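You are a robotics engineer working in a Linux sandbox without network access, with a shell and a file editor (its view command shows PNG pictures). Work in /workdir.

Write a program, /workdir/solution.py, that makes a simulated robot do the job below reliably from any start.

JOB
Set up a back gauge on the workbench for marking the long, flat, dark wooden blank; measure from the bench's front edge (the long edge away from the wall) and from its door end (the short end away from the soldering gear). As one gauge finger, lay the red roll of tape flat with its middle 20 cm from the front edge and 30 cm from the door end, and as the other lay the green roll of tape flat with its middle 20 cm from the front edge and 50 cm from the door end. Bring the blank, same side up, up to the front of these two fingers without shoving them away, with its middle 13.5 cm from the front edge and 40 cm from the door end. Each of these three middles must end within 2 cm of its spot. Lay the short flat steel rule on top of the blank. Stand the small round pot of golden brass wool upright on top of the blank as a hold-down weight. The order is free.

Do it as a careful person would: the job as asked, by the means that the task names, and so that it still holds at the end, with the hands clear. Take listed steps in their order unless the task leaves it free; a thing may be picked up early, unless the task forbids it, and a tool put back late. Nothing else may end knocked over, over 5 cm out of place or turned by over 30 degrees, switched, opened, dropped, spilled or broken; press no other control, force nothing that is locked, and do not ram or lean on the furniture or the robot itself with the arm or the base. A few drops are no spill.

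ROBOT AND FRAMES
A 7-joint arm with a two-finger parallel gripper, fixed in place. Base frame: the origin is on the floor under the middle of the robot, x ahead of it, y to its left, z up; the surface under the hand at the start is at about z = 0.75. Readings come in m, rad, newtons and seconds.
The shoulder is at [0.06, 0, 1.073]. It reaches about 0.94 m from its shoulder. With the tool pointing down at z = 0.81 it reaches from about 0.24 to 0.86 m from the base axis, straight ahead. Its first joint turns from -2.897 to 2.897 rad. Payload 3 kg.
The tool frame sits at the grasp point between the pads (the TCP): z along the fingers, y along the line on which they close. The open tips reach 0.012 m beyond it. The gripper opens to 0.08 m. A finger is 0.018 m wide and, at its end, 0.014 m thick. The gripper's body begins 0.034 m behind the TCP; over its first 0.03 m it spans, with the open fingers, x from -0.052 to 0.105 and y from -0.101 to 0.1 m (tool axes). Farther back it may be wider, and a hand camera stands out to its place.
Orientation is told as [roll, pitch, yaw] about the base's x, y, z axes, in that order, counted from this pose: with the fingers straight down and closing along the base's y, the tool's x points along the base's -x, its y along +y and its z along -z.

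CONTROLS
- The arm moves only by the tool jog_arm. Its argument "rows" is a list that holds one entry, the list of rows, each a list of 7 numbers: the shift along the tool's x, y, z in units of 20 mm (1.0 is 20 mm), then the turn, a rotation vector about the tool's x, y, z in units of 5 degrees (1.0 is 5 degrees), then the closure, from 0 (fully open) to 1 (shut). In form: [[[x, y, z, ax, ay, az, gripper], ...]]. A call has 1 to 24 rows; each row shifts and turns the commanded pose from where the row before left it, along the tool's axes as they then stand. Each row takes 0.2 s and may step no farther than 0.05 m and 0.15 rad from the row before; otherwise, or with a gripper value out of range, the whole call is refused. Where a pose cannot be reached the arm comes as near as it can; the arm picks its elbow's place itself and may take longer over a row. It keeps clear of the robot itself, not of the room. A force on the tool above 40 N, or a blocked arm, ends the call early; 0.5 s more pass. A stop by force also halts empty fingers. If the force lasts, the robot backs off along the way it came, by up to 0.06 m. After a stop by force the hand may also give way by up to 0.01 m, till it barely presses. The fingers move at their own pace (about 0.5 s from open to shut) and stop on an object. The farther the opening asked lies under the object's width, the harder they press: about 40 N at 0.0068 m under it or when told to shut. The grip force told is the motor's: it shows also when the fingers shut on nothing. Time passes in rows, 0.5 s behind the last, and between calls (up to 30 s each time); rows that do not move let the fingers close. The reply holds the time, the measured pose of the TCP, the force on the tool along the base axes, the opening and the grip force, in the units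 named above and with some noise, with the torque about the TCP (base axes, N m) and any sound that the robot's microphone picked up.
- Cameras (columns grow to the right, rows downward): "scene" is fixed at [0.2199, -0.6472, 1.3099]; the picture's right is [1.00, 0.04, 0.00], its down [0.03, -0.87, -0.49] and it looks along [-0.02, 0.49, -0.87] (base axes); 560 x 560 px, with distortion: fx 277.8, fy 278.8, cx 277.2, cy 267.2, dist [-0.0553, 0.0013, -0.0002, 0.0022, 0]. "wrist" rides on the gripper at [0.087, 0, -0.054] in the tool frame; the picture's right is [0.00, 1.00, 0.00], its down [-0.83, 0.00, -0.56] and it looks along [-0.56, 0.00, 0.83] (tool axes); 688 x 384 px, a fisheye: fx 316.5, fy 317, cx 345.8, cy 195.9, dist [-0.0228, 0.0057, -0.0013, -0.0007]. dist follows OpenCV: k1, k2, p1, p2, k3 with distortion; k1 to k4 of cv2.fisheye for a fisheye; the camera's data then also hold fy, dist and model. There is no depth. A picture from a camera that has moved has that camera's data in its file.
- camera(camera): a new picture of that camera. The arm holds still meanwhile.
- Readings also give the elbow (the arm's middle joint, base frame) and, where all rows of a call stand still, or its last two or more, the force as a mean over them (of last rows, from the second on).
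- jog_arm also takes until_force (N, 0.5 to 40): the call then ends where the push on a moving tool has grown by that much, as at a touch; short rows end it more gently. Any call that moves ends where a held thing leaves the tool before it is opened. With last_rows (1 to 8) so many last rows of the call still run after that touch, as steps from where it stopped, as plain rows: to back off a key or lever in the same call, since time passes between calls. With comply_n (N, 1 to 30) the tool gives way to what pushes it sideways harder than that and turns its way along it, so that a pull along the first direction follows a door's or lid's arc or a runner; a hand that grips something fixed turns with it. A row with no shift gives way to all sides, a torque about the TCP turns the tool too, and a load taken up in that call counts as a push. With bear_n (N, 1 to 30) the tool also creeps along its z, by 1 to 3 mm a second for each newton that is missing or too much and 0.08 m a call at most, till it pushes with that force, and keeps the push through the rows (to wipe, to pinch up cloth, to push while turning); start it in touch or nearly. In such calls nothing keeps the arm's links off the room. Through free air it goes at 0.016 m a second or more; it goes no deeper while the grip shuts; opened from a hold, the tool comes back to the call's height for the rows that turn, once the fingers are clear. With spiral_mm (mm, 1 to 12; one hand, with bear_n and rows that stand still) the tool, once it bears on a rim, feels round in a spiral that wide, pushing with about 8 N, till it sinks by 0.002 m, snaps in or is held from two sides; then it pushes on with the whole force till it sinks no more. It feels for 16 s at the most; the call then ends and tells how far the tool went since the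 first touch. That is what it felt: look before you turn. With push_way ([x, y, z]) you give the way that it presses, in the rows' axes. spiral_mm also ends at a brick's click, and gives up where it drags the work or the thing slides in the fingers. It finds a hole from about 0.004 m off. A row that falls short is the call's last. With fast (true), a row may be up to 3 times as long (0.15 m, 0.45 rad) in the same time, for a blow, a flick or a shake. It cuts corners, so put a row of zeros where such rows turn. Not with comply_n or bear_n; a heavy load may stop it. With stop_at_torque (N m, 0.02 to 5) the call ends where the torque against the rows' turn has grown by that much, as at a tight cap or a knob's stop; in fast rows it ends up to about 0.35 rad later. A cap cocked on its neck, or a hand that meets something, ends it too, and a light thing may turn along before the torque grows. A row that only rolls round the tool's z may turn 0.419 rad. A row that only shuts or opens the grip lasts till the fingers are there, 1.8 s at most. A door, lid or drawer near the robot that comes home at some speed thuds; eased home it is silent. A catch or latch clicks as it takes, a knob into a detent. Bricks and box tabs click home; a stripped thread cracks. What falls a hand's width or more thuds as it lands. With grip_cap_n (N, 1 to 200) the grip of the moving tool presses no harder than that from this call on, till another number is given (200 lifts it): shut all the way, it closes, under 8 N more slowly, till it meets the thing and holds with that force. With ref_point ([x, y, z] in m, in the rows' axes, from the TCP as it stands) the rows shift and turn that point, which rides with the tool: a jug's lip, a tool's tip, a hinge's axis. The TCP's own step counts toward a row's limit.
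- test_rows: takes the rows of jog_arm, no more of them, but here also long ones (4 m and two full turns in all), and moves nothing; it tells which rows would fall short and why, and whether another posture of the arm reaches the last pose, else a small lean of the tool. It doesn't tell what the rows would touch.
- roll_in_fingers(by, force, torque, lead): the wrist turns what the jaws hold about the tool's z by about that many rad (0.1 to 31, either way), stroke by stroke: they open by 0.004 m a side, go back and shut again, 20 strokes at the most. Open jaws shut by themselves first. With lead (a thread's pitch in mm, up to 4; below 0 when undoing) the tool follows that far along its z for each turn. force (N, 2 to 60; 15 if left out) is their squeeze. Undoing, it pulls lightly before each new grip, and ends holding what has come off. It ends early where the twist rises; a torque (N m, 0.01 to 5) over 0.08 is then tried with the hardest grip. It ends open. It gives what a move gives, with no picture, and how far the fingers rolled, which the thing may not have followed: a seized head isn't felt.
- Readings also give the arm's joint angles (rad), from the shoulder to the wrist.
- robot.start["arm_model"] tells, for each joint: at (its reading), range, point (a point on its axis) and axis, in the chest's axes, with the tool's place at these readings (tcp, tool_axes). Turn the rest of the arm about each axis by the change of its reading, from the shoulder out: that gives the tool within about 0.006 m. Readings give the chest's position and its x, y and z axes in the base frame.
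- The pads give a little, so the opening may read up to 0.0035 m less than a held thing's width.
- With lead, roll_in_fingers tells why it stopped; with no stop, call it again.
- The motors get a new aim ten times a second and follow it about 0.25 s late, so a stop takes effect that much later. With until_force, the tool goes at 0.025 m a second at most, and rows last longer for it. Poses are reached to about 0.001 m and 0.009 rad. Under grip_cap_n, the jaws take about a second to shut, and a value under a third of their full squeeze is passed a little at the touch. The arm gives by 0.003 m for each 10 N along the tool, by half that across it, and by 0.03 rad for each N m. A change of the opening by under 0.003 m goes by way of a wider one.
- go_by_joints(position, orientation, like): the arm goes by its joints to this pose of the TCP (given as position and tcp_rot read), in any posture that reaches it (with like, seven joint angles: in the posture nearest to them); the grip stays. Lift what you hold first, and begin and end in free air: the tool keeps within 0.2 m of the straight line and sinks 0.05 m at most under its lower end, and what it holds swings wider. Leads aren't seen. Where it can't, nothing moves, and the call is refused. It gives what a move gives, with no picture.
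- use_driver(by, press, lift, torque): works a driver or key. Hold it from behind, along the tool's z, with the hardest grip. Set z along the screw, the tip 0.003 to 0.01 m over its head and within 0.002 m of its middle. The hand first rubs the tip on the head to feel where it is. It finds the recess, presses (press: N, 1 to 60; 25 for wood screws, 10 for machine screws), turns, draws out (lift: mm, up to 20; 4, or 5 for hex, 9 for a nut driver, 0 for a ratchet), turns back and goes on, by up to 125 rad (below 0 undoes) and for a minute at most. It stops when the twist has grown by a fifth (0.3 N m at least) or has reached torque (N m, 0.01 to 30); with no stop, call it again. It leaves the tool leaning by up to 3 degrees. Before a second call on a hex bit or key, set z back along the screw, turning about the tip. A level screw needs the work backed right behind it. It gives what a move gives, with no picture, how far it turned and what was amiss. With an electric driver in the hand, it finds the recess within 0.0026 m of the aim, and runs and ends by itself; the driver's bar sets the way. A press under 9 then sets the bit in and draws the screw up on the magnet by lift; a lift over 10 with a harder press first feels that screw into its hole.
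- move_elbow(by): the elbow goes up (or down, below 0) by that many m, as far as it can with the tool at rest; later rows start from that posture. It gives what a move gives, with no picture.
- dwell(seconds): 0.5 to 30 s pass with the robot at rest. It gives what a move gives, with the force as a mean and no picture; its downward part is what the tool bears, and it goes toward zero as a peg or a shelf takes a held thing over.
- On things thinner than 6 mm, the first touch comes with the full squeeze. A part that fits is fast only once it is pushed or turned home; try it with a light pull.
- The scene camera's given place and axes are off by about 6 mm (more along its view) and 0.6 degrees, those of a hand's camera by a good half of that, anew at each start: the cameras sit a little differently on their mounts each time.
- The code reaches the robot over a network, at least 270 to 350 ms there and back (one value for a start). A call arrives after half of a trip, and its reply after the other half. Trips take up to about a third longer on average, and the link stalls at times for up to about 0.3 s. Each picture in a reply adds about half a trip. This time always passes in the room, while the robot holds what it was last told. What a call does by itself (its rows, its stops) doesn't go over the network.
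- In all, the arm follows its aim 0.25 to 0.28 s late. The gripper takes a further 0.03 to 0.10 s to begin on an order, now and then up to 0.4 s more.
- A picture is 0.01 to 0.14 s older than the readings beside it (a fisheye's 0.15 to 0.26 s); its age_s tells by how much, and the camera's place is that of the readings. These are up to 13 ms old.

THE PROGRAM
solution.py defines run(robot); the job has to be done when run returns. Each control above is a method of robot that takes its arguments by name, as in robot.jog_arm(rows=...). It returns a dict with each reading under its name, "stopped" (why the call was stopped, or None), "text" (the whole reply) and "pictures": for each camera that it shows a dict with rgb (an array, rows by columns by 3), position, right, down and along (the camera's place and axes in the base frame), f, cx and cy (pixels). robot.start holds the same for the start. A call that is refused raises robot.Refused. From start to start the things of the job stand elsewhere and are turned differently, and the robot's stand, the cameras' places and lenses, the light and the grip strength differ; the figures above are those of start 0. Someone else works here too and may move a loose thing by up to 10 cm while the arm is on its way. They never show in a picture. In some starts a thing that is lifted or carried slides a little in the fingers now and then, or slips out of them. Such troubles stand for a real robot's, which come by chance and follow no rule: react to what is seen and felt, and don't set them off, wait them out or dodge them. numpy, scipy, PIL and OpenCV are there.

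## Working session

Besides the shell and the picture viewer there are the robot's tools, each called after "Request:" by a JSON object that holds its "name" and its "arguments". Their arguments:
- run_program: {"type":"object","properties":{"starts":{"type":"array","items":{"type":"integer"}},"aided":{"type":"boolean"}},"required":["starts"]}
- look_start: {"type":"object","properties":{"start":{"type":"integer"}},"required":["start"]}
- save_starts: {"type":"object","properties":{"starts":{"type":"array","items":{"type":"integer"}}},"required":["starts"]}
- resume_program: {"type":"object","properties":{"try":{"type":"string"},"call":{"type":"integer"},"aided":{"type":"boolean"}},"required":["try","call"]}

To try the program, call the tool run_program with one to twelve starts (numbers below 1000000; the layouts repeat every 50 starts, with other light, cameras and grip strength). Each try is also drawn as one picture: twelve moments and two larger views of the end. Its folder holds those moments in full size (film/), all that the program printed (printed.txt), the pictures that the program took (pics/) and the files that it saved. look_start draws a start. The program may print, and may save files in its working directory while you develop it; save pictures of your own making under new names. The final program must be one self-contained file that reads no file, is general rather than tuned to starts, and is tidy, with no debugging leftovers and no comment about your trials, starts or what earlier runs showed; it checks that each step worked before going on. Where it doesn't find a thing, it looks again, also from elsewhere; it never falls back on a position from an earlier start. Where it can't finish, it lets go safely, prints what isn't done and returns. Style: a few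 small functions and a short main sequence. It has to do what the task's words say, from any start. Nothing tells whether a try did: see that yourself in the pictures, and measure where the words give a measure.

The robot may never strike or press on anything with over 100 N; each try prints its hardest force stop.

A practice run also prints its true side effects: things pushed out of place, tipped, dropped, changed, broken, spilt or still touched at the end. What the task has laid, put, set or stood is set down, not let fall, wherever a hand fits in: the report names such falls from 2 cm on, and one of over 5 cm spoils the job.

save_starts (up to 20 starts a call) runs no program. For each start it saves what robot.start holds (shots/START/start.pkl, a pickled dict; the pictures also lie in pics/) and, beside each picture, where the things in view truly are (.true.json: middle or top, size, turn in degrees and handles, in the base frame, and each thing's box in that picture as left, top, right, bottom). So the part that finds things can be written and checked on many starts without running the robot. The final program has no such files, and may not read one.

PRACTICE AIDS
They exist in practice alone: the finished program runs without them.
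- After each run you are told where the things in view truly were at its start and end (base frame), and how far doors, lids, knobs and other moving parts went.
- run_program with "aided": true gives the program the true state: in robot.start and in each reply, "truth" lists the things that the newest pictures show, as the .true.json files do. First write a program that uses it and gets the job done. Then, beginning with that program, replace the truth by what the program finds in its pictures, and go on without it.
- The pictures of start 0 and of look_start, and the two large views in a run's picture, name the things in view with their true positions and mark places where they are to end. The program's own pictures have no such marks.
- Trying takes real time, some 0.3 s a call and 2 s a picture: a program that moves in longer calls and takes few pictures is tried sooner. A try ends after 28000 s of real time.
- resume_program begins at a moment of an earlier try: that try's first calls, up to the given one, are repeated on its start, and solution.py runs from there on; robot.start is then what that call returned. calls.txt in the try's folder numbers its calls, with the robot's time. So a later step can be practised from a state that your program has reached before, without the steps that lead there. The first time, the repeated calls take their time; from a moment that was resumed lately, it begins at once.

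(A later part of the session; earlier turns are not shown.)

Request:
{"name": "run_program", "arguments": {"starts": [47,97,186,48]}}

```text
start 47: the program ran to its end; ended at 383 s after 200 calls; force stops 0; side effects: none; picture: runs/047_start47/film.png
truly, at the start (base frame, m): insulating tape middle [0.318, 0.629, 0.759], turned -45.0 degrees; workbench front top [0.205, 0.46, 0.75], turned -45.0 degrees; insulating tape middle [0.251, 0.685, 0.759], turned -27.0 degrees; dark timber offcut middle [0.457, 0.199, 0.765], turned -45.0 degrees; steel rule middle [0.336, 0.694, 0.751], turned -41.0 degrees; brass wool tip cleaner middle [0.406, 0.591, 0.763], turned 70.0 degrees; desoldering pump middle [0.246, 0.848, 0.759], turned 10.0 degrees
truly, at the end (base frame, m): insulating tape middle [0.098, 0.669, 0.759], turned -45.0 degrees; workbench front top [0.205, 0.46, 0.75], turned -45.0 degrees; insulating tape middle [0.239, 0.527, 0.759], turned -27.0 degrees; dark timber offcut middle [0.129, 0.553, 0.765], turned -43.0 degrees; steel rule middle [0.117, 0.562, 0.776], turned -43.0 degrees; brass wool tip cleaner middle [0.2, 0.49, 0.788], turned 89.0 degrees; desoldering pump middle [0.246, 0.848, 0.759], turned 10.0 degrees; pump release button middle [0.264, 0.851, 0.771], slid to -0.0 (shut 0.0, open 0.002); pump plunger middle [0.287, 0.855, 0.763], slid to 0.034 (shut 0.0, open 0.036); tweezers leg middle [0.392, 0.76, 0.755], turned to -0.0 degrees (shut 0.0, open 4.0); steel tweezers middle [0.385, 0.751, 0.751], turned -128.0 degrees; blown fuse middle [0.366, 0.819, 0.756], turned 31.0 degrees; switcher chip middle [0.388, 0.84, 0.756], turned 31.0 degrees; red test probe middle [0.453, 0.743, 0.755], turned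 -110.0 degrees
truly, parts that move: meter dial turns from 0 (shut) to 180 (open) degrees: 90 at the start, 90 to 90 on the way, 90 at the end; tweezers leg turns from 0 (shut) to 4 (open) degrees: -0 at the start, -0 to -0 on the way, -0 at the end; pump plunger slides from 0 (shut) to 36 (open) mm: 34 at the start, 34 to 34 on the way, 34 at the end; pump release button slides from 0 (shut) to 2 (open) mm: -0 at the start, -0 to -0 on the way, -0 at the end; narrow ribbon cable turns from -12 (shut) to 80 (open) degrees: 2 at the start, 2 to 2 on the way, 2 at the end; wide ribbon cable turns from -12 (shut) to 80 (open) degrees: -0 at the start, -0 to -0 on the way, -0 at the end
end t=383 pics=54 cpu=48  front0.56/0.18 f0.51 f0.49 f0.50 f0.50 f0.35 red gre bla STOPPED bla pot drag rul

start 97: the program ran to its end; ended at 423 s after 209 calls; force stops 0; side effects: none; picture: runs/047_start97/film.png
truly, at the start (base frame, m): insulating tape middle [0.318, 0.629, 0.759], turned -45.0 degrees; workbench front top [0.205, 0.46, 0.75], turned -45.0 degrees; insulating tape middle [0.251, 0.685, 0.759], turned -27.0 degrees; dark timber offcut middle [0.457, 0.199, 0.765], turned -45.0 degrees; steel rule middle [0.336, 0.694, 0.751], turned -41.0 degrees; brass wool tip cleaner middle [0.406, 0.591, 0.763], turned 70.0 degrees; desoldering pump middle [0.246, 0.848, 0.759], turned 10.0 degrees; pump release button middle [0.264, 0.851, 0.771], slid to -0.0 (shut 0.0, open 0.002)
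truly, at the end (base frame, m): insulating tape middle [0.096, 0.669, 0.759], turned -50.0 degrees; workbench front top [0.205, 0.46, 0.75], turned -45.0 degrees; insulating tape middle [0.239, 0.527, 0.759], turned -27.0 degrees; dark timber offcut middle [0.128, 0.553, 0.765], turned -43.0 degrees; steel rule middle [0.115, 0.562, 0.776], turned -43.0 degrees; brass wool tip cleaner middle [0.197, 0.488, 0.788], turned 87.0 degrees; desoldering pump middle [0.246, 0.848, 0.759], turned 10.0 degrees; pump release button middle [0.264, 0.851, 0.771], slid to -0.0 (shut 0.0, open 0.002); pump plunger middle [0.287, 0.855, 0.763], slid to 0.034 (shut 0.0, open 0.036); tweezers leg middle [0.392, 0.76, 0.755], turned to -0.0 degrees (shut 0.0, open 4.0); steel tweezers middle [0.385, 0.751, 0.751], turned -128.0 degrees; blown fuse middle [0.366, 0.819, 0.756], turned 31.0 degrees; switcher chip middle [0.388, 0.84, 0.756], turned 31.0 degrees
truly, parts that move: pump release button slides from 0 (shut) to 2 (open) mm: -0 at the start, -0 to -0 on the way, -0 at the end; meter dial turns from 0 (shut) to 180 (open) degrees: 90 at the start, 90 to 90 on the way, 90 at the end; tweezers leg turns from 0 (shut) to 4 (open) degrees: -0 at the start, -0 to -0 on the way, -0 at the end; pump plunger slides from 0 (shut) to 36 (open) mm: 34 at the start, 34 to 34 on the way, 34 at the end; narrow ribbon cable turns from -12 (shut) to 80 (open) degrees: 2 at the start, 2 to 2 on the way, 2 at the end
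end t=423 pics=55 cpu=45  front0.57/0.17 f0.52 f0.46 f0.44 f0.42 f0.34 red gre bla pot drag drag rul LOST rul

start 186: the program ran to its end; ended at 358 s after 174 calls; force stops 0; side effects: none; picture: runs/047_start186/film.png
truly, at the start (base frame, m): insulating tape middle [0.304, 0.693, 0.759], turned -129.0 degrees; workbench front top [0.205, 0.53, 0.75], turned -45.0 degrees; insulating tape middle [0.243, 0.757, 0.759], turned 140.0 degrees; dark timber offcut middle [0.527, 0.208, 0.765], turned -45.0 degrees; steel rule middle [0.406, 0.684, 0.751], turned 140.0 degrees; brass wool tip cleaner middle [0.417, 0.629, 0.764], turned 38.0 degrees
truly, at the end (base frame, m): insulating tape middle [0.098, 0.739, 0.759], turned -129.0 degrees; workbench front top [0.205, 0.53, 0.75], turned -45.0 degrees; insulating tape middle [0.24, 0.598, 0.759], turned 140.0 degrees; dark timber offcut middle [0.128, 0.622, 0.765], turned -42.0 degrees; steel rule middle [0.116, 0.63, 0.776], turned 137.0 degrees; brass wool tip cleaner middle [0.196, 0.558, 0.788], turned 55.0 degrees; desoldering pump middle [0.246, 0.918, 0.759], turned 10.0 degrees; pump release button middle [0.264, 0.922, 0.771], slid to -0.0 (shut 0.0, open 0.002); pump plunger middle [0.287, 0.926, 0.763], slid to 0.034 (shut 0.0, open 0.036); tweezers leg middle [0.392, 0.83, 0.755], turned to -0.0 degrees (shut 0.0, open 4.0); steel tweezers middle [0.385, 0.822, 0.751], turned -128.0 degrees; blown fuse middle [0.366, 0.89, 0.756], turned 31.0 degrees; switcher chip middle [0.388, 0.911, 0.756], turned 31.0 degrees
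truly, parts that move: tweezers leg turns from 0 (shut) to 4 (open) degrees: -0 at the start, -0 to -0 on the way, -0 at the end; pump release button slides from 0 (shut) to 2 (open) mm: -0 at the start, -0 to -0 on the way, -0 at the end; pump plunger slides from 0 (shut) to 36 (open) mm: 34 at the start, 34 to 34 on the way, 34 at the end; meter dial turns from 0 (shut) to 180 (open) degrees: 90 at the start, 90 to 90 on the way, 90 at the end; narrow ribbon cable turns from -12 (shut) to 80 (open) degrees: 2 at the start, 2 to 2 on the way, 2 at the end
end t=358 pics=47 cpu=33  front0.60/0.17 f0.52 f0.47 f0.46 f0.47 f0.38 red gre bla pot drag rul

start 48: the program ran to its end; ended at 394 s after 200 calls; force stops 0; side effects: none; picture: runs/047_start48/film.png
truly, at the start (base frame, m): insulating tape middle [0.321, 0.656, 0.759], turned 31.0 degrees; workbench front top [0.205, 0.46, 0.75], turned -45.0 degrees; insulating tape middle [0.247, 0.7, 0.759], turned -45.0 degrees; dark timber offcut middle [0.349, 0.238, 0.765], turned -45.0 degrees; steel rule middle [0.396, 0.58, 0.751], turned -45.0 degrees; brass wool tip cleaner middle [0.44, 0.551, 0.764], turned 37.0 degrees
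truly, at the end (base frame, m): insulating tape middle [0.099, 0.67, 0.759], turned 30.0 degrees; workbench front top [0.205, 0.46, 0.75], turned -45.0 degrees; insulating tape middle [0.239, 0.528, 0.759], turned -45.0 degrees; dark timber offcut middle [0.129, 0.553, 0.765], turned -43.0 degrees; steel rule middle [0.116, 0.563, 0.776], turned 137.0 degrees; brass wool tip cleaner middle [0.192, 0.494, 0.788], turned 44.0 degrees; desoldering pump middle [0.246, 0.848, 0.759], turned 10.0 degrees; pump release button middle [0.264, 0.851, 0.771], slid to -0.0 (shut 0.0, open 0.002); pump plunger middle [0.287, 0.855, 0.763], slid to 0.034 (shut 0.0, open 0.036); tweezers leg middle [0.392, 0.76, 0.755], turned to -0.0 degrees (shut 0.0, open 4.0); steel tweezers middle [0.385, 0.751, 0.751], turned -128.0 degrees; blown fuse middle [0.366, 0.819, 0.756], turned 31.0 degrees; switcher chip middle [0.388, 0.84, 0.756], turned 31.0 degrees; red test probe middle [0.453, 0.743, 0.755], turned -110.0 degrees
truly, parts that move: tweezers leg turns from 0 (shut) to 4 (open) degrees: -0 at the start, -0 to -0 on the way, -0 at the end; pump plunger slides from 0 (shut) to 36 (open) mm: 34 at the start, 34 to 34 on the way, 34 at the end; pump release button slides from 0 (shut) to 2 (open) mm: -0 at the start, -0 to -0 on the way, -0 at the end; meter dial turns from 0 (shut) to 180 (open) degrees: 90 at the start, 90 to 90 on the way, 90 at the end; narrow ribbon cable turns from -12 (shut) to 80 (open) degrees: 2 at the start, 2 to 2 on the way, 2 at the end; select button slides from 0 (shut) to 2 (open) mm: -0 at the start, -0 to -0 on the way, -0 at the end; wide ribbon cable turns from -12 (shut) to 80 (open) degrees: -0 at the start, -0 to -0 on the way, -0 at the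 end
end t=393 pics=54 cpu=41  front0.65/0.16 f0.57 f0.53 f0.54 f0.54 f0.36 red gre bla pot LOST pot rul LOST rul
```

```bash
cd /workdir; ls dev runs | head -100; grep -n -i -B8 -A8 "STOPPED" runs/047_start47/log.txt | head -120
```

```text
dev:
R.pkl
a_arm.py
a_head.py
a_job.py
a_scene.bak
a_scene.py
a_view.bak
a_view.py
a_view.v2
allr.npy
arm.py
b_view.py
bl.py
c_view.py
chk.py
data.py
final.py
geo.py
head.py
m.png
m2.png
mk.sh
mont.py
mounts.pkl
mt.py
old_a_head.py
old_a_view.py
p_arm.py
p_edge.py
p_find.py
p_job0.py
p_long.py
p_view.py
res.py
s.py
scene_0.png
scene_12.png
scene_18.png
scene_24.png
scene_6.png
sight.pkl
skeleton_solution.py
st.py
t1.py
t10.py
t11.py
t12.py
t13.py
t14.py
t15.py
t16.py
t17.py
t18.py
t19.py
t2.py
t20.py
t21.py
t22.py
t23.py
t24.py
t25.py
t26.py
t27.py
t28.py
t29.py
t3.py
t30.py
t31.py
t32.py
t33.py
t4.py
t5.py
t6.py
t7.py
t8.py
t9.py
truth.py
v046_solution.py
z_log.py
z_sab.py

runs:
002_start1
004_start4
005_start4
006_start4
007_start4
008_start6
009_start6
010_start6
011_start18
012_start0
012_start8
013_start1
013_start2
013_start20
013_start21
013_start22
013_start23
45-  see 25 red tape 0.87/0.00/0.00 (0.482 0.326) 0 0.000 
46- close 25 red tape 0.12 True t=94
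47-  see 26 green tape 0.63/0.11 (0.395 0.318) 0 0.000 
48-  see 26 red tape 0.84/0.00/-0.00 (0.482 0.326) 0 0.000 
49- close 26 red tape 0.075 True t=97
50-PICK red tape True (0.482 0.325) hd 150 h 0.0159 gap 0.0614 t=105
51- via (0.470 0.260)
52-CARRY red tape True (0.300 0.200) goal (0.300 0.200) hd 150 h 0.0278 gap 0.0610 None t=112
53:   short stopped in row 6: the force on the tool changed by as much as was aske [] h 0.0222
54-  see 27 red tape 0.92/0.00 (0.298 0.201) 0 0.000 
55- close 27 red tape 0.12 True t=120
56-REVIEW red tape 0.0020 True
57-  see 28 green tape 0.86/0.00 (0.397 0.318) 0 0.000 
58- close 28 green tape 0.075 True t=123
59-PICK green tape True (0.397 0.318) hd 165 h 0.0160 gap 0.0614 t=131
60- via (0.449 0.259)
61-CARRY green tape True (0.500 0.200) goal (0.500 0.200) hd 165 h 0.0280 gap 0.0614 None t=136
62:   short stopped in row 9: the force on the tool changed by as much as was aske [] h 0.0162
63-  see 29 red tape 0.73 (0.299 0.201) 0 0.000 
64-  see 29 green tape 0.82 (0.501 0.199) 0 0.000 
65- close 29 green tape 0.12 True t=144
66-REVIEW green tape 0.0012 True
67-  see 30 blank 0.80 (0.883 0.119) 0 0.000 
68- close 30 blank 0.075 True t=148
69-PICK blank True (0.868 0.119) hd -180 h 0.0149 gap 0.0398 t=161
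70- via (0.641 0.117)
71:   short stopped in row 5: the force on the tool changed by as much as was aske [] h 0.0281
72:CARRY blank False (0.386 0.138) goal (0.400 0.139) hd -178 h 0.0281 gap 0.0395 stopped in row 5: the force on the tool changed by as much as was asked; the commanded pose now lies on the row's line, as far along as the tool got t=171
73:   short stopped in row 2: the force on the tool changed by as much as was aske [] h 0.0281
74-  see 31 red tape 0.85/0.14 (0.299 0.200) 0 0.000 
75-  see 31 green tape 0.80/0.15 (0.499 0.200) 0 0.000 
76-  see 31 blank 0.75 (0.422 0.138) 2 0.000 
77- close 31 blank 0.17 False t=181
78-  see 32 red tape 0.83/0.14 (0.299 0.200) 0 0.000 
79-  see 32 green tape 0.83/0.16 (0.499 0.199) 0 0.000 
80-  see 32 blank 0.77 (0.422 0.137) 2 0.000 
81- close 32 blank 0.17 True t=184
82-REVIEW blank 0.0223 False
83-  see 33 blank 0.74 (0.419 0.138) 2 0.000 
84- close 33 blank 0.075 True t=188
85-PICK blank True (0.404 0.137) hd -178 h 0.0154 gap 0.0400 t=200
86- via (0.410 0.120)
87-CARRY blank True (0.385 0.139) goal (0.400 0.139) hd -178 h 0.0270 gap 0.0400 None t=205
88:   short stopped in row 8: the force on the tool changed by as much as was aske [] h 0.0158
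89-  see 34 red tape 0.83/0.13 (0.299 0.200) 0 0.000 
90-  see 34 green tape 0.83/0.15 (0.499 0.200) 0 0.000 
91-  see 34 blank 0.76 (0.403 0.138) 3 0.000 
92- close 34 blank 0.17 True t=216
93-REVIEW blank 0.0036 True
94-  see 35 pot 0.91 (0.568 0.364) 0 0.000 
95- close 35 pot 0.075 True t=222
96-PICK pot True (0.568 0.363) hd 0 h 0.0200 gap 0.0547 t=229
97- via (0.390 0.200)
98-CARRY pot True (0.493 0.142) goal (0.493 0.142) hd 18 h 0.0567 gap 0.0547 None t=240
99:   short stopped in row 5: the force on the tool changed by as much as was aske [] h 0.0486
100-  see 36 red tape 0.83/0.14 (0.299 0.200) 0 0.000 
101-  see 36 green tape 0.67/0.12 (0.499 0.202) 0 0.000 
102-  see 36 pot 0.12/-0.00/0.71 (0.496 0.141) 3 0.025 
103-  see 36 blank 0.65 (0.403 0.138) 2 0.000 
104- close 36 blank 0.17 True t=249
105-REVIEW blank 0.0037 True
106-  see 37 green tape 0.72/0.09 (0.499 0.202) 0 0.000 
107-  see 37 pot 0.07/0.00/0.85 (0.499 0.143) 2 0.025 
--
114-  see 40 rule 0.51/0.22/0.29 (0.766 0.266) -6 0.000 
115-  see 41 rule 0.35 None 
116- close 41 rule 0.12 False t=278
117-  see 42 rule 0.63/0.41/0.08/0.50 (0.449 0.386) 4 0.000 
118-  see 43 rule 0.86 (0.449 0.385) 4 0.000 
119- close 43 rule 0.12 True t=291
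120-  see 44 rule 0.93 (0.449 0.385) 4 0.000 
121- close 44 rule 0.075 True t=295
122:   short stopped in row 18: the force on the tool changed by as much as was ask [] h 0.0145
123-DRAG (0.449 0.385) (0.450 0.340)
124-  see 45 red tape 0.83/0.13 (0.299 0.200) 0 0.000 
125-  see 45 green tape 0.67/0.12 (0.499 0.202) 0 0.000 
126-  see 45 pot 0.13/-0.00/0.71 (0.496 0.141) 2 0.025 
127-  see 45 blank 0.66 (0.403 0.138) 2 0.000 
128- close 45 blank 0.17 True t=314
129-REVIEW blank 0.0031 True
130-  see 46 green tape 0.78/0.04 (0.499 0.200) 0 0.000 
131-  see 46 rule 0.59/0.24 (0.449 0.348) 1 0.000 
132- close 46 rule 0.12 True t=319
133-REVIEW rule 0.2350 False
134-  see 47 rule 0.57/0.23 (0.449 0.347) 1 0.000 
135- close 47 rule 0.075 True t=324
136:   short stopped in row 19: the force on the tool changed by as much as was ask [] h 0.0133
137-PICK rule True (0.449 0.347) hd -179 h 0.0129 gap 0.0170 t=338
138- via (0.390 0.180)
139-CARRY rule True (0.388 0.137) goal (0.388 0.137) hd -178 h 0.0500 gap 0.0170 None t=344
140:   short stopped in row 8: the force on the tool changed by as much as was aske [] h 0.0383
141-  see 48 red tape 0.83/0.14 (0.299 0.200) 0 0.000 
142-  see 48 green tape 0.67/0.13 (0.499 0.202) 0 0.000 
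143-  see 48 pot 0.12/-0.00/0.70 (0.496 0.141) 2 0.025 
144-  see 48 blank 0.61 (0.403 0.138) 2 0.000 
145- close 48 blank 0.17 True t=355
146-REVIEW blank 0.0031 True
147-  see 49 red tape 0.79/0.14 (0.300 0.200) 0 0.000 
148-  see 49 rule 0.53/0.26/0.13/0.89 (0.387 0.138) 2 0.025 
```

```bash
cd /workdir/dev; cat mk.sh; ./mk.sh final; wc -l ../solution.py; cat ../solution.py | sed -n 1,460p
```

```text
#!/bin/bash
cd /workdir/dev; cat a_head.py a_view.py a_arm.py a_scene.py a_job.py > final.py
if [ "$1" = final ]; then cp final.py ../solution.py; else cat final.py z_log.py > ../solution.py; fi
python3 -c "import ast;ast.parse(open('../solution.py').read())"; python3 -m pyflakes final.py 2>/dev/null; wc -l final.py; awk 'length>120{print FILENAME": "FNR" too long"}' final.py
890 final.py
890 ../solution.py
"""Sets up a back gauge on the workbench: two rolls of tape, the blank, and a pot and a rule on top.

All is found with the wrist camera. The bench's frame starts at the corner of front edge and door
end (the left end for someone facing the wall) and runs along the front edge, then toward the wall.
"""
from collections import Counter, namedtuple
from itertools import chain, product

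import cv2
import numpy as np
from scipy.optimize import least_squares
from scipy.spatial.transform import Rotation

BENCH_Z = 0.75
SHOULDER = np.array([0.06, 0.0])
NEAR, FAR = 0.33, 0.77  # the easy reach from the shoulder with the fingers straight down
WRIST = np.radians([-114, 200])  # its easy range
SWEEP = 1.85  # the hand's bearing to either side that keeps the arm off the camera's post
UNWINDING = [(2.6, -0.3, 0.55, 2.3), (2.6, -0.9, 0, 1.4), (0, -0.9, 0, 1.4), (0, -0.3, 0, 2.3)]  # joints 1 to 4
TOOL_DOWN = Rotation.from_euler("y", np.pi)
OPEN = 0.08
TIP, PALM = 0.012, 0.034  # from the TCP down to the finger tips, and up to the gripper's body
LOW, TRAVEL, HIGH = 0.075, 0.12, 0.22  # heights over the bench: last look, empty hand, wide look
LIFT = 0.012  # a thing is carried this high over what it has to pass
FAINT = 0.75  # this share of a sure match is worth a closer look, or confirms what is expected
MAX_TRIES = 10  # for each thing
MOUNT_PLAY = np.array([0.003, 0.003, 0.005, 0.006, 0.006, 0.006])  # how far the camera's place and axes may be off

# spot: from the door end and from the front edge, or for a load, from the blank's middle;
# hold: the width between the pads; opening: the jaws on the way down; grip: the TCP over the thing's
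# underside; sure: the least match that counts as seen.
Thing = namedtuple("Thing", "name length width height spot hold opening grip sure", defaults=[None] * 4)
RED = Thing("red tape", 0.062, 0.062, 0.019, (0.30, 0.20), 0.062, OPEN, 0.016, 0.55)
GREEN = Thing("green tape", 0.062, 0.062, 0.019, (0.50, 0.20), 0.062, OPEN, 0.016, 0.55)
BLANK = Thing("blank", 0.303, 0.055, 0.025, (0.40, 0.135), 0.040, 0.066, 0.015, 0.50)
POT = Thing("pot", 0.056, 0.056, 0.026, (0.09, 0.0), 0.056, OPEN, 0.020, 0.62)
RULE = Thing("rule", 0.100, 0.018, 0.001, (-0.015, 0.0), 0.018, 0.036, 0.013, 0.62)
GEAR = Thing("soldering gear", 0.6, 0.5, 0.05, (0.945, 0.505))  # a zone to keep clear of
TOOLS = Thing("small tools at the back", 0.56, 0.35, 0.012, (0.28, 0.57))  # a zone to keep the fingers out of
TAPES, LOADS = (RED, GREEN), (POT, RULE)
THINGS = (*TAPES, BLANK, *LOADS)
# What is not round, as bars (middle, length, width): the blank has a wider head at one end.
BARS = {BLANK: [(0.0, BLANK.length, BLANK.hold), (-0.1285, 0.046, BLANK.width)],
        **{bar: [(0.0, bar.length, bar.width)] for bar in (RULE, GEAR, TOOLS)}}
NECK = -0.1075  # where the head's step shows as a line across the blank


class Trouble(Exception):
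    """The job cannot go on."""


# ---------------------------------------------------------------- geometry

def unit(angle):
    return np.array([np.cos(angle), np.sin(angle)])


def wrap(angle, period=2 * np.pi):
    return (angle + period / 2) % period - period / 2


def apart(one, other):
    return np.linalg.norm(one - other, axis=-1)


class Pose(namedtuple("Pose", "xy angle level", defaults=(np.zeros(2), 0.0, 0.0))):
    """A place and direction in the base frame; level is the height of an underside over the bench."""

    def at(self, along, across=0.0):
        return (self.xy + np.multiply.outer(along, unit(self.angle))
                + np.multiply.outer(across, unit(self.angle + np.pi / 2)))

    def moved(self, along, across=0.0, turn=0.0):
        return Pose(self.at(along, across), self.angle + turn, self.level)

    def local(self, xy):
        return (xy - self.xy) @ unit(self.angle), (xy - self.xy) @ unit(self.angle + np.pi / 2)

    def grid(self, along, across, step):
        """Rows and columns of points round the place, as far as along and across to each side."""
        return self.at(*np.meshgrid(*(step * np.arange(-round(half / step), round(half / step) + 1)
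                                      for half in (along, across))))


def distance(thing, pose, xy):
    """From points to a thing's footprint; below 0 inside it."""
    along, across = pose.local(xy)
    if thing not in BARS:
        return np.hypot(along, across) - thing.width / 2
    return np.min([np.maximum(abs(along - middle) - length / 2, abs(across) - width / 2)
                   for middle, length, width in BARS[thing]], axis=0)


def room(thing, pose, other, place):
    """The gap between two things' footprints; the first may be given at many places at once."""
    centred = Pose(angle=pose.angle)
    spine = centred.at(np.linspace(-0.5, 0.5, 21 if thing in BARS else 1) * (thing.length - thing.width))
    return np.min(distance(other, place, pose.xy[..., None, :] + spine) + distance(thing, centred, spine), axis=-1)


# ---------------------------------------------------------------- pictures

def blur(image, sigma):
    return cv2.GaussianBlur(image, (0, 0), sigma)


def correlate(image, kernel):
    return cv2.filter2D(np.float32(image), -1, np.float32(kernel))


def peak(score, points, share):
    """The best score, and the middle of the points next to it that reach this share of it."""
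    best = np.unravel_index(score.argmax(), score.shape)
    weight = np.maximum(score - share * score[best], 0) * (apart(points, points[best]) < 0.005)
    weight[best] += 1e-9
    return float(score[best]), np.tensordot(weight, points, score.ndim) / weight.sum()


class View:
    """A picture, and the middle of what it shows. The mount corrects the camera's stated place and axes."""

    def __init__(self, picture, mount):
        self.picture, self.mount = picture, mount
        rgb = np.float32(picture["rgb"])
        middle = rgb[:260:4, 100:-100:4].reshape(-1, 3) + 1
        self.rgb = rgb * np.median(middle[:, 1:2] / middle, axis=0)  # the bench is grey
        place, along = np.array(picture["position"]), np.array(picture["along"])
        self.xy, self.range = place[:2], (BENCH_Z - place[2]) / along[2]
        self.middle = self.xy + self.range * along[:2]

    def pixels(self, xy, height):
        """Where points at this height over the bench show, and whether they are in sight."""
        lens = self.picture
        axes = np.array([lens["right"], lens["down"], lens["along"]])
        place = lens["position"] + self.mount[:3] @ axes
        axes = Rotation.from_rotvec(self.mount[3:]).as_matrix() @ axes
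        x, y, z = np.moveaxis((xy - place[:2]) @ axes[:, :2].T + (BENCH_Z + height - place[2]) * axes[:, 2], -1, 0)
        radius = np.hypot(x, y) + 1e-9
        slant = np.arctan2(radius, z)
        scale = slant * np.polyval([*lens["dist"][3::-1], 1], slant ** 2) / radius
        across, row = lens["f"] * x * scale, lens["cy"] + lens["fy"] * y * scale
        free = (row < 260) | ((abs(across) < 80) & (row < 345))  # the open fingers hide the rest
        return lens["cx"] + across, row, free & (row > 1) & (slant < 1.03)

    def smoothed(self, step):
        return blur(self.rgb, max(0.3, 0.3 * step * self.picture["f"] / self.range))

    def sample(self, rgb, xy, height):
        """The colours at a grid of points, and which of them are in sight."""
        column, row, seen = self.pixels(xy, height)
        return cv2.remap(rgb, np.float32(column), np.float32(row), cv2.INTER_LINEAR, None, cv2.BORDER_REPLICATE), seen


def log_colours(rgb):
    return np.moveaxis(np.log(rgb + 6), -1, 0)


def plain(red, green, blue):
    """1 where the colour is near grey, else 0."""
    return np.float32((abs(red - blue) < 0.4) & (abs(2 * green - red - blue) < 0.4))


def tint(thing, rgb, step):
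    """Up to 1: how much each point looks like the top of this round thing."""
    red, green, blue = log_colours(rgb)
    if thing is not POT:
        lead = red - np.maximum(green, blue) - 0.15 if thing is RED else green - np.maximum(red, blue)
        return np.clip((lead - 0.1) / 0.25, 0, 1)
    grain = np.sqrt(abs(cv2.cornerMinEigenVal(blur(green, 0.0007 / step), int(0.005 / step) * 2 + 1)))
    red, green, blue = log_colours(blur(rgb, 0.002 / step))
    gold = np.minimum(green - blue, 0.25 + 2 * (red - green)) - np.maximum(red - green - 0.2, 0)
    speckled = np.clip(gold / 0.2, 0, 1) * np.clip(grain / (20 * step), 0, 1)
    return speckled - tint(RED, rgb, step) - tint(GREEN, rgb, step)


def ring_mean(image, inner, outer, step):
    radius = apart(Pose().grid(outer + step, outer + step, step), 0)
    weight = np.clip((outer - radius) / step + 0.5, 0, 1) * np.clip((radius - inner) / step + 0.5, 0, 1)
    return correlate(image, weight / weight.sum())


def match_round(view, thing, near, reach, step):
    """How well a round thing fits at each point round a pose, at that pose's level."""
    points = near.grid(reach + 0.042, reach + 0.042, step)
    rgb, seen = view.sample(view.rgb, points, near.level + thing.height)
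    shade = tint(thing, rgb, step)
    if thing is POT:
        score = ring_mean(shade, -1, 0.022, step) - ring_mean(abs(shade), 0.027, 0.034, step)
    elif step > 0.001:
        score = (ring_mean(shade, 0.020, 0.030, step) - ring_mean(shade, -1, 0.017, step)
                 - 0.5 * ring_mean(shade, 0.034, 0.040, step))
    else:  # the rim of the core is the tape's sharpest mark
        score = ring_mean(shade, 0.0185, 0.023, step) - ring_mean(shade, 0.015, 0.0185, step)
    yield score * (ring_mean(seen, -1, 0.027, step) > 0.97), points, near.angle


def relief(image, weight, sigma):
    """The image less its surroundings, where it has weight."""
    return (image - blur(image * weight, sigma) / (blur(weight, sigma) + 1e-6)) * weight


def edges(image, soft):
    """An image's edges as vectors up to 1 long, their angle doubled so that either side may be the lighter."""
    slope = cv2.Sobel(image, -1, 1, 0) + 1j * cv2.Sobel(image, -1, 0, 1)
    return np.array([np.real(slope ** 2), np.imag(slope ** 2)]) / (abs(slope) ** 2 + soft ** 2)


def stencils(thing, turn, step, bevel, sigma):
    """What a long thing looks like at a turn: its outline, its shade, and the window in which that counts."""
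    pose, margin = Pose(angle=turn), 0.35 * thing.hold
    offsets = Pose().grid(thing.length / 2 + margin, thing.length / 2 + margin, step)
    outside = distance(thing, pose, offsets)
    top, window = np.float32(np.clip(0.5 - (outside + bevel) / step, 0, 1)), np.float32(outside < margin)
    groove = np.clip(abs(pose.local(offsets)[0] - NECK) / 0.004, 0, 1)
    outline = edges(blur(top * groove, max(0.3, 0.03 * thing.hold / step)), 400 * step)
    shape = np.tanh(2 * relief(top, np.ones_like(top), sigma))
    return outline / np.hypot(*outline).sum(), window * (shape - np.average(shape, weights=window)), window


def match_long(view, thing, near, reach, step, turns, bench):
    """How well a long thing's outline and shade fit at each point round a pose, turn by turn."""
    bevel, sigma = (0.002, thing.hold / step) if thing is BLANK else (0.0, 0.3 * thing.hold / step)
    half = reach + thing.length / 2 + 0.35 * thing.hold
    points = near.grid(half, half, step)
    rgb, seen = view.sample(view.smoothed(step), points, near.level + thing.height - bevel)
    red, green, blue = log_colours(blur(rgb, max(0.5, 0.04 * thing.hold / step)))
    weight = cv2.erode(plain(red, green, blue) * (seen & (bench.local(points)[1] > 0)), None)
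    if thing is BLANK:  # browner than the bench, glare or not
        shades = [(red - blue + 0.14 * green) / 0.04]
    else:  # bluer than what it lies on or, in a glare, only lighter
        shades = [(blue + 6 * (blue - red)) / 0.2, green / 0.15]
    shades, lines = [np.tanh(relief(shade, weight, sigma)) for shade in shades], edges(green, 60 * step) * weight
    for turn in turns:
        outline, shape, window = stencils(thing, turn, step, bevel, sigma)
        sharp = sum(map(correlate, lines, outline))
        for shade in shades:
            spread = (correlate(shade ** 2, window) + 0.05 * window.sum()) * np.sum(shape ** 2)
            yield (sharp + correlate(shade, shape) / np.sqrt(spread)) / 2, points, near.angle + turn


def match(view, thing, near, reach, bench, allowed):
    """The best fit of a thing within reach of a pose, first coarse and then fine: its score and its pose."""
    def best(near, reach, step, turns):
        fits = (match_long(view, thing, near, reach, step, np.radians(turns), bench) if thing in BARS
                else match_round(view, thing, near, reach, step))
        first = next(fits)
        free = (apart(first[1], near.xy) < reach) & allowed(first[1])
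        score, points, angle = max(chain([first], fits), key=lambda fit: np.max(fit[0] * free))
        score, xy = peak(score * free, points, 0.97)
        return score, Pose(xy, angle, near.level)

    step, span = (0.004, 180) if thing is BLANK else (0.002, 88)
    score, pose = best(near, reach, step, np.arange(-span, span + 1, 4))
    if score > 0.35:
        pose = best(pose, 0.01, step / 3, np.arange(-3, 3.1, 0.5))[1]
    return score, pose


def match_edge(views, line, along, across, step, light=0.0):
    """The best bench edge beside a line with the bench on its left: its contrast, up to 1, and itself.

    The floor is more olive than the bench, and no darker unless the bench glares; light is how much that counts."""
    depths = (1, 2, 4)
    points, votes, count = line.grid(along, across + max(depths) * step, step), 0.0, 0
    rows = np.arange(max(depths), len(points) - max(depths))
    for view in views:
        rgb, seen = view.sample(view.rgb, points, 0.0)
        red, green, blue = log_colours(cv2.GaussianBlur(rgb, (0, 0), 2, sigmaY=0.7))
        olive, dull = 1.5 * green - 0.5 * red - blue, cv2.erode(plain(red, green, blue), None, iterations=2)
        for floor, bench in ((rows - depth, rows + depth) for depth in depths):
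            lead = olive[floor] - olive[bench] + light * np.minimum(green[floor] - green[bench], 0.2)
            both = seen[floor] & seen[bench]
            votes += np.sum(np.tanh(lead / 0.1) * both * dull[floor] * dull[bench], axis=1)
            count += both.sum(axis=1)
    enough = len(depths) * len(views) * along / step
    contrast, xy = peak(votes / np.maximum(count, enough), points[rows].mean(axis=1), 0.8)
    return contrast, Pose(xy, line.angle)


def best_edge(views, lines, *search):
    return max((match_edge(views, line, *search) for line in lines), key=lambda fit: fit[0])


def fit_mount(sightings):
    """The camera mount with which each (view, tape, pose) shows its tape at one and the same place,
    and by how many pixels they typically still miss."""
    shown = [np.array(view.pixels(pose.xy, pose.level + tape.height)[:2]) for view, tape, pose in sightings]

    def misfit(unknown):
        errors, places = [unknown[:6] / MOUNT_PLAY], dict(zip(TAPES, unknown[6:].reshape(2, 2)))
        for (view, tape, pose), pixel in zip(sightings, shown):
            view.mount[:] = unknown[:6]
            errors.append(view.pixels(places[tape], pose.level + tape.height)[:2] - pixel)
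        return np.concatenate(errors)

    middles = [np.median([pose.xy for _, seen, pose in sightings if seen is tape], axis=0) for tape in TAPES]
    rough = least_squares(misfit, np.concatenate([np.zeros(6), *middles]), loss="soft_l1", x_scale=0.001)
    fit = least_squares(misfit, rough.x, loss="cauchy", x_scale=0.001)
    return fit.x[:6], np.median(abs(fit.fun[6:]))


# ---------------------------------------------------------------- the arm

def bearing(xy):
    return np.arctan2(xy[1] - SHOULDER[1], xy[0] - SHOULDER[0])


def wrist_turn(heading, xy):
    """The turn of the wrist for this heading, counted from pointing away from the shoulder."""
    return wrap(heading - bearing(xy) - WRIST.mean()) + WRIST.mean()


def unwound(heading, xy):
    """A heading as the wrist gets there: the straight way between two of these stays in its range."""
    return bearing(xy) + wrist_turn(heading, xy)


def tool_pose(start, angles):
    """The TCP's place and turn at these joint angles."""
    model = start["arm_model"]
    tcp, axes = np.array(model["tcp"]), Rotation.from_matrix(np.transpose(model["tool_axes"]))
    for angle, reading, pivot, axis in [*zip(angles, model["at"], model["point"], model["axis"])][::-1]:
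        joint = Rotation.from_rotvec(np.multiply(axis, angle - reading))
        tcp, axes = joint.apply(tcp - pivot) + pivot, joint * axes
    return tcp + start["chest position"], axes * TOOL_DOWN.inv()


def posture(start, point, turn):
    """The joint angles that reach a pose with the elbow upright."""
    def miss(angles):
        tcp, axes = tool_pose(start, angles)
        return [*(tcp - point), *(axes * turn.inv()).as_rotvec(), angles[2]]

    wrist = wrist_turn(turn.as_euler("ZYX")[0], point)
    return least_squares(miss, [bearing(point), 0.3, 0, 2, 0, 0.9, -wrist]).x


class Arm:
    """Moves the hand by place, height over the bench, heading (the way that its camera looks)
    and lean (the finger tips ahead of the wrist)."""

    def __init__(self, robot):
        self.robot, self.state, self.closure = robot, robot.start, 0.0
        self.aim, self.turn = self.measured()

    def measured(self):
        return np.array(self.state["position"], float), Rotation.from_euler("xyz", self.state["tcp_rot"])

    @property
    def xy(self):
        return self.aim[:2]

    @property
    def height(self):
        return self.aim[2] - BENCH_Z

    @property
    def heading(self):
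        return unwound(self.turn.as_euler("ZYX")[0], self.xy)

    def swing(self, point, turn, angles):
        """Goes by the joints to a pose, in a posture near these angles. Tells whether it could."""
        try:
            self.state = self.robot.go_by_joints(position=point.tolist(), orientation=turn.as_euler("xyz").tolist(),
                                                 like=angles.tolist())
        except self.robot.Refused:
            return False
        self.aim, self.turn = point, turn
        return self.settle()

    def unwind(self):
        """Frees an arm that reaches round the post behind the robot: it backs off, folds up and turns ahead."""
        side = np.sign(bearing(self.xy))
        stations = [self.state["joint angles"]] + [[side * base, lift, side * twist, bend, 0, 1, 0]
                                                   for base, lift, twist, bend in UNWINDING]
        for one, other in zip(stations, stations[1:]):
            for angles in np.linspace(one, other, 4)[1:]:
                self.swing(*tool_pose(self.robot.start, angles), angles)

    def travel(self, xy, height, heading):
        """Takes the empty, open hand to a pose, or as near as is easy, by a way well above the bench."""
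        self.let_go()
        xy = SHOULDER + np.clip(apart(xy, SHOULDER), NEAR, FAR) * unit(np.clip(bearing(xy), -SWEEP, SWEEP))
        heading = bearing(xy) + np.clip(wrist_turn(heading, xy), *WRIST)
        aim, turn = np.array([*xy, BENCH_Z + max(height, TRAVEL)]), Rotation.from_euler("z", heading)
        angles = posture(self.robot.start, aim, turn)
        if not self.swing(aim, turn, angles):
            if abs(bearing(self.xy)) > SWEEP + 0.1:
                self.unwind()
            if not self.swing(aim, turn, angles):
                self.move(xy, max(height, TRAVEL), heading, 0.0)
        if height < TRAVEL:
            self.move(height=height)

    def move(self, xy=None, height=None, heading=None, lean=None, step=0.03, **options):
        """Goes in a straight line; what is left out stays. Tells whether it got to the end."""
        _, pitch, roll = self.turn.as_euler("ZYX")
        xy = self.xy if xy is None else xy
        start = np.array([*self.aim, self.heading, pitch, roll])
        end = np.array([*xy, self.aim[2] if height is None else BENCH_Z + height,
                        unwound(self.heading if heading is None else heading, xy),
                        pitch if lean is None else -lean, 0.0])
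        count = max(apart(start[:3], end[:3]) / step, apart(start[3:], end[3:]) / min(0.13, 8 * step), 1)
        return self.follow(np.linspace(start, end, int(np.ceil(count)) + 1)[1:], **options)

    def follow(self, poses, **options):
        """Goes through poses (x, y, z, yaw, pitch, roll), a row each. Tells whether it got to the end."""
        for first in range(0, len(poses), 24):
            rows = []
            for pose in poses[first:first + 24]:
                turn, to_tool = Rotation.from_euler("ZYX", pose[3:]), (self.turn * TOOL_DOWN).inv()
                rows.append([*to_tool.apply(pose[:3] - self.aim) / 0.02,
                             *(to_tool * turn * TOOL_DOWN).as_rotvec() / np.radians(5), self.closure])
                self.aim, self.turn = pose[:3], turn
            self.state = self.robot.jog_arm(rows=[np.array(rows).tolist()], **options)
            if not self.settle():
                return False
        return True

    def settle(self):
        """Rows count from the commanded pose, which a call that falls short sets back to where the tool is."""
        short = self.state["stopped"] or any(name.startswith("out of reach") for name in self.state)
        (point, turn), share = self.measured(), 1.0 if short else 0.25
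        self.aim = self.aim + share * (point - self.aim)
        self.turn = Rotation.from_rotvec(share * (turn * self.turn.inv()).as_rotvec()) * self.turn
        return not short

    def feel_down(self, height, force=3.0, step=0.002):
        """Sinks slowly toward this height, and tells whether it met something."""
        return not self.move(height=height, step=step, until_force=force)

    def jaws(self, gap, force=200):
        self.closure = 1 - gap / OPEN
        for _ in range(3):
            self.state = self.robot.jog_arm(rows=[[[0] * 6 + [self.closure]]], grip_cap_n=force)
            if self.settle():
                return

    def holds(self, thing):
        return abs(self.state["finger_gap"] - thing.hold + 0.001) < 0.004 and self.state["finger_force"] > 3

    def let_go(self):
        """Sets down whatever is between the fingers, and rises with them open."""
        if self.state["finger_gap"] > OPEN * (1 - self.closure) + 0.002:
            self.feel_down(TIP - 0.002, 4)
            self.move(height=self.height + 0.001)
            self.jaws(min(self.state["finger_gap"] + 0.02, OPEN))
        if self.height < TRAVEL - 0.005:
            self.move(height=TRAVEL, step=0.02)
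        if self.closure > 0:
            self.jaws(OPEN)


# ---------------------------------------------------------------- finding the bench and the things

class Scene:
    """Where the bench and the things were last seen, and the looks that it takes to know."""

    def __init__(self, robot, arm):
        self.robot, self.arm, self.mount = robot, arm, np.zeros(6)
```

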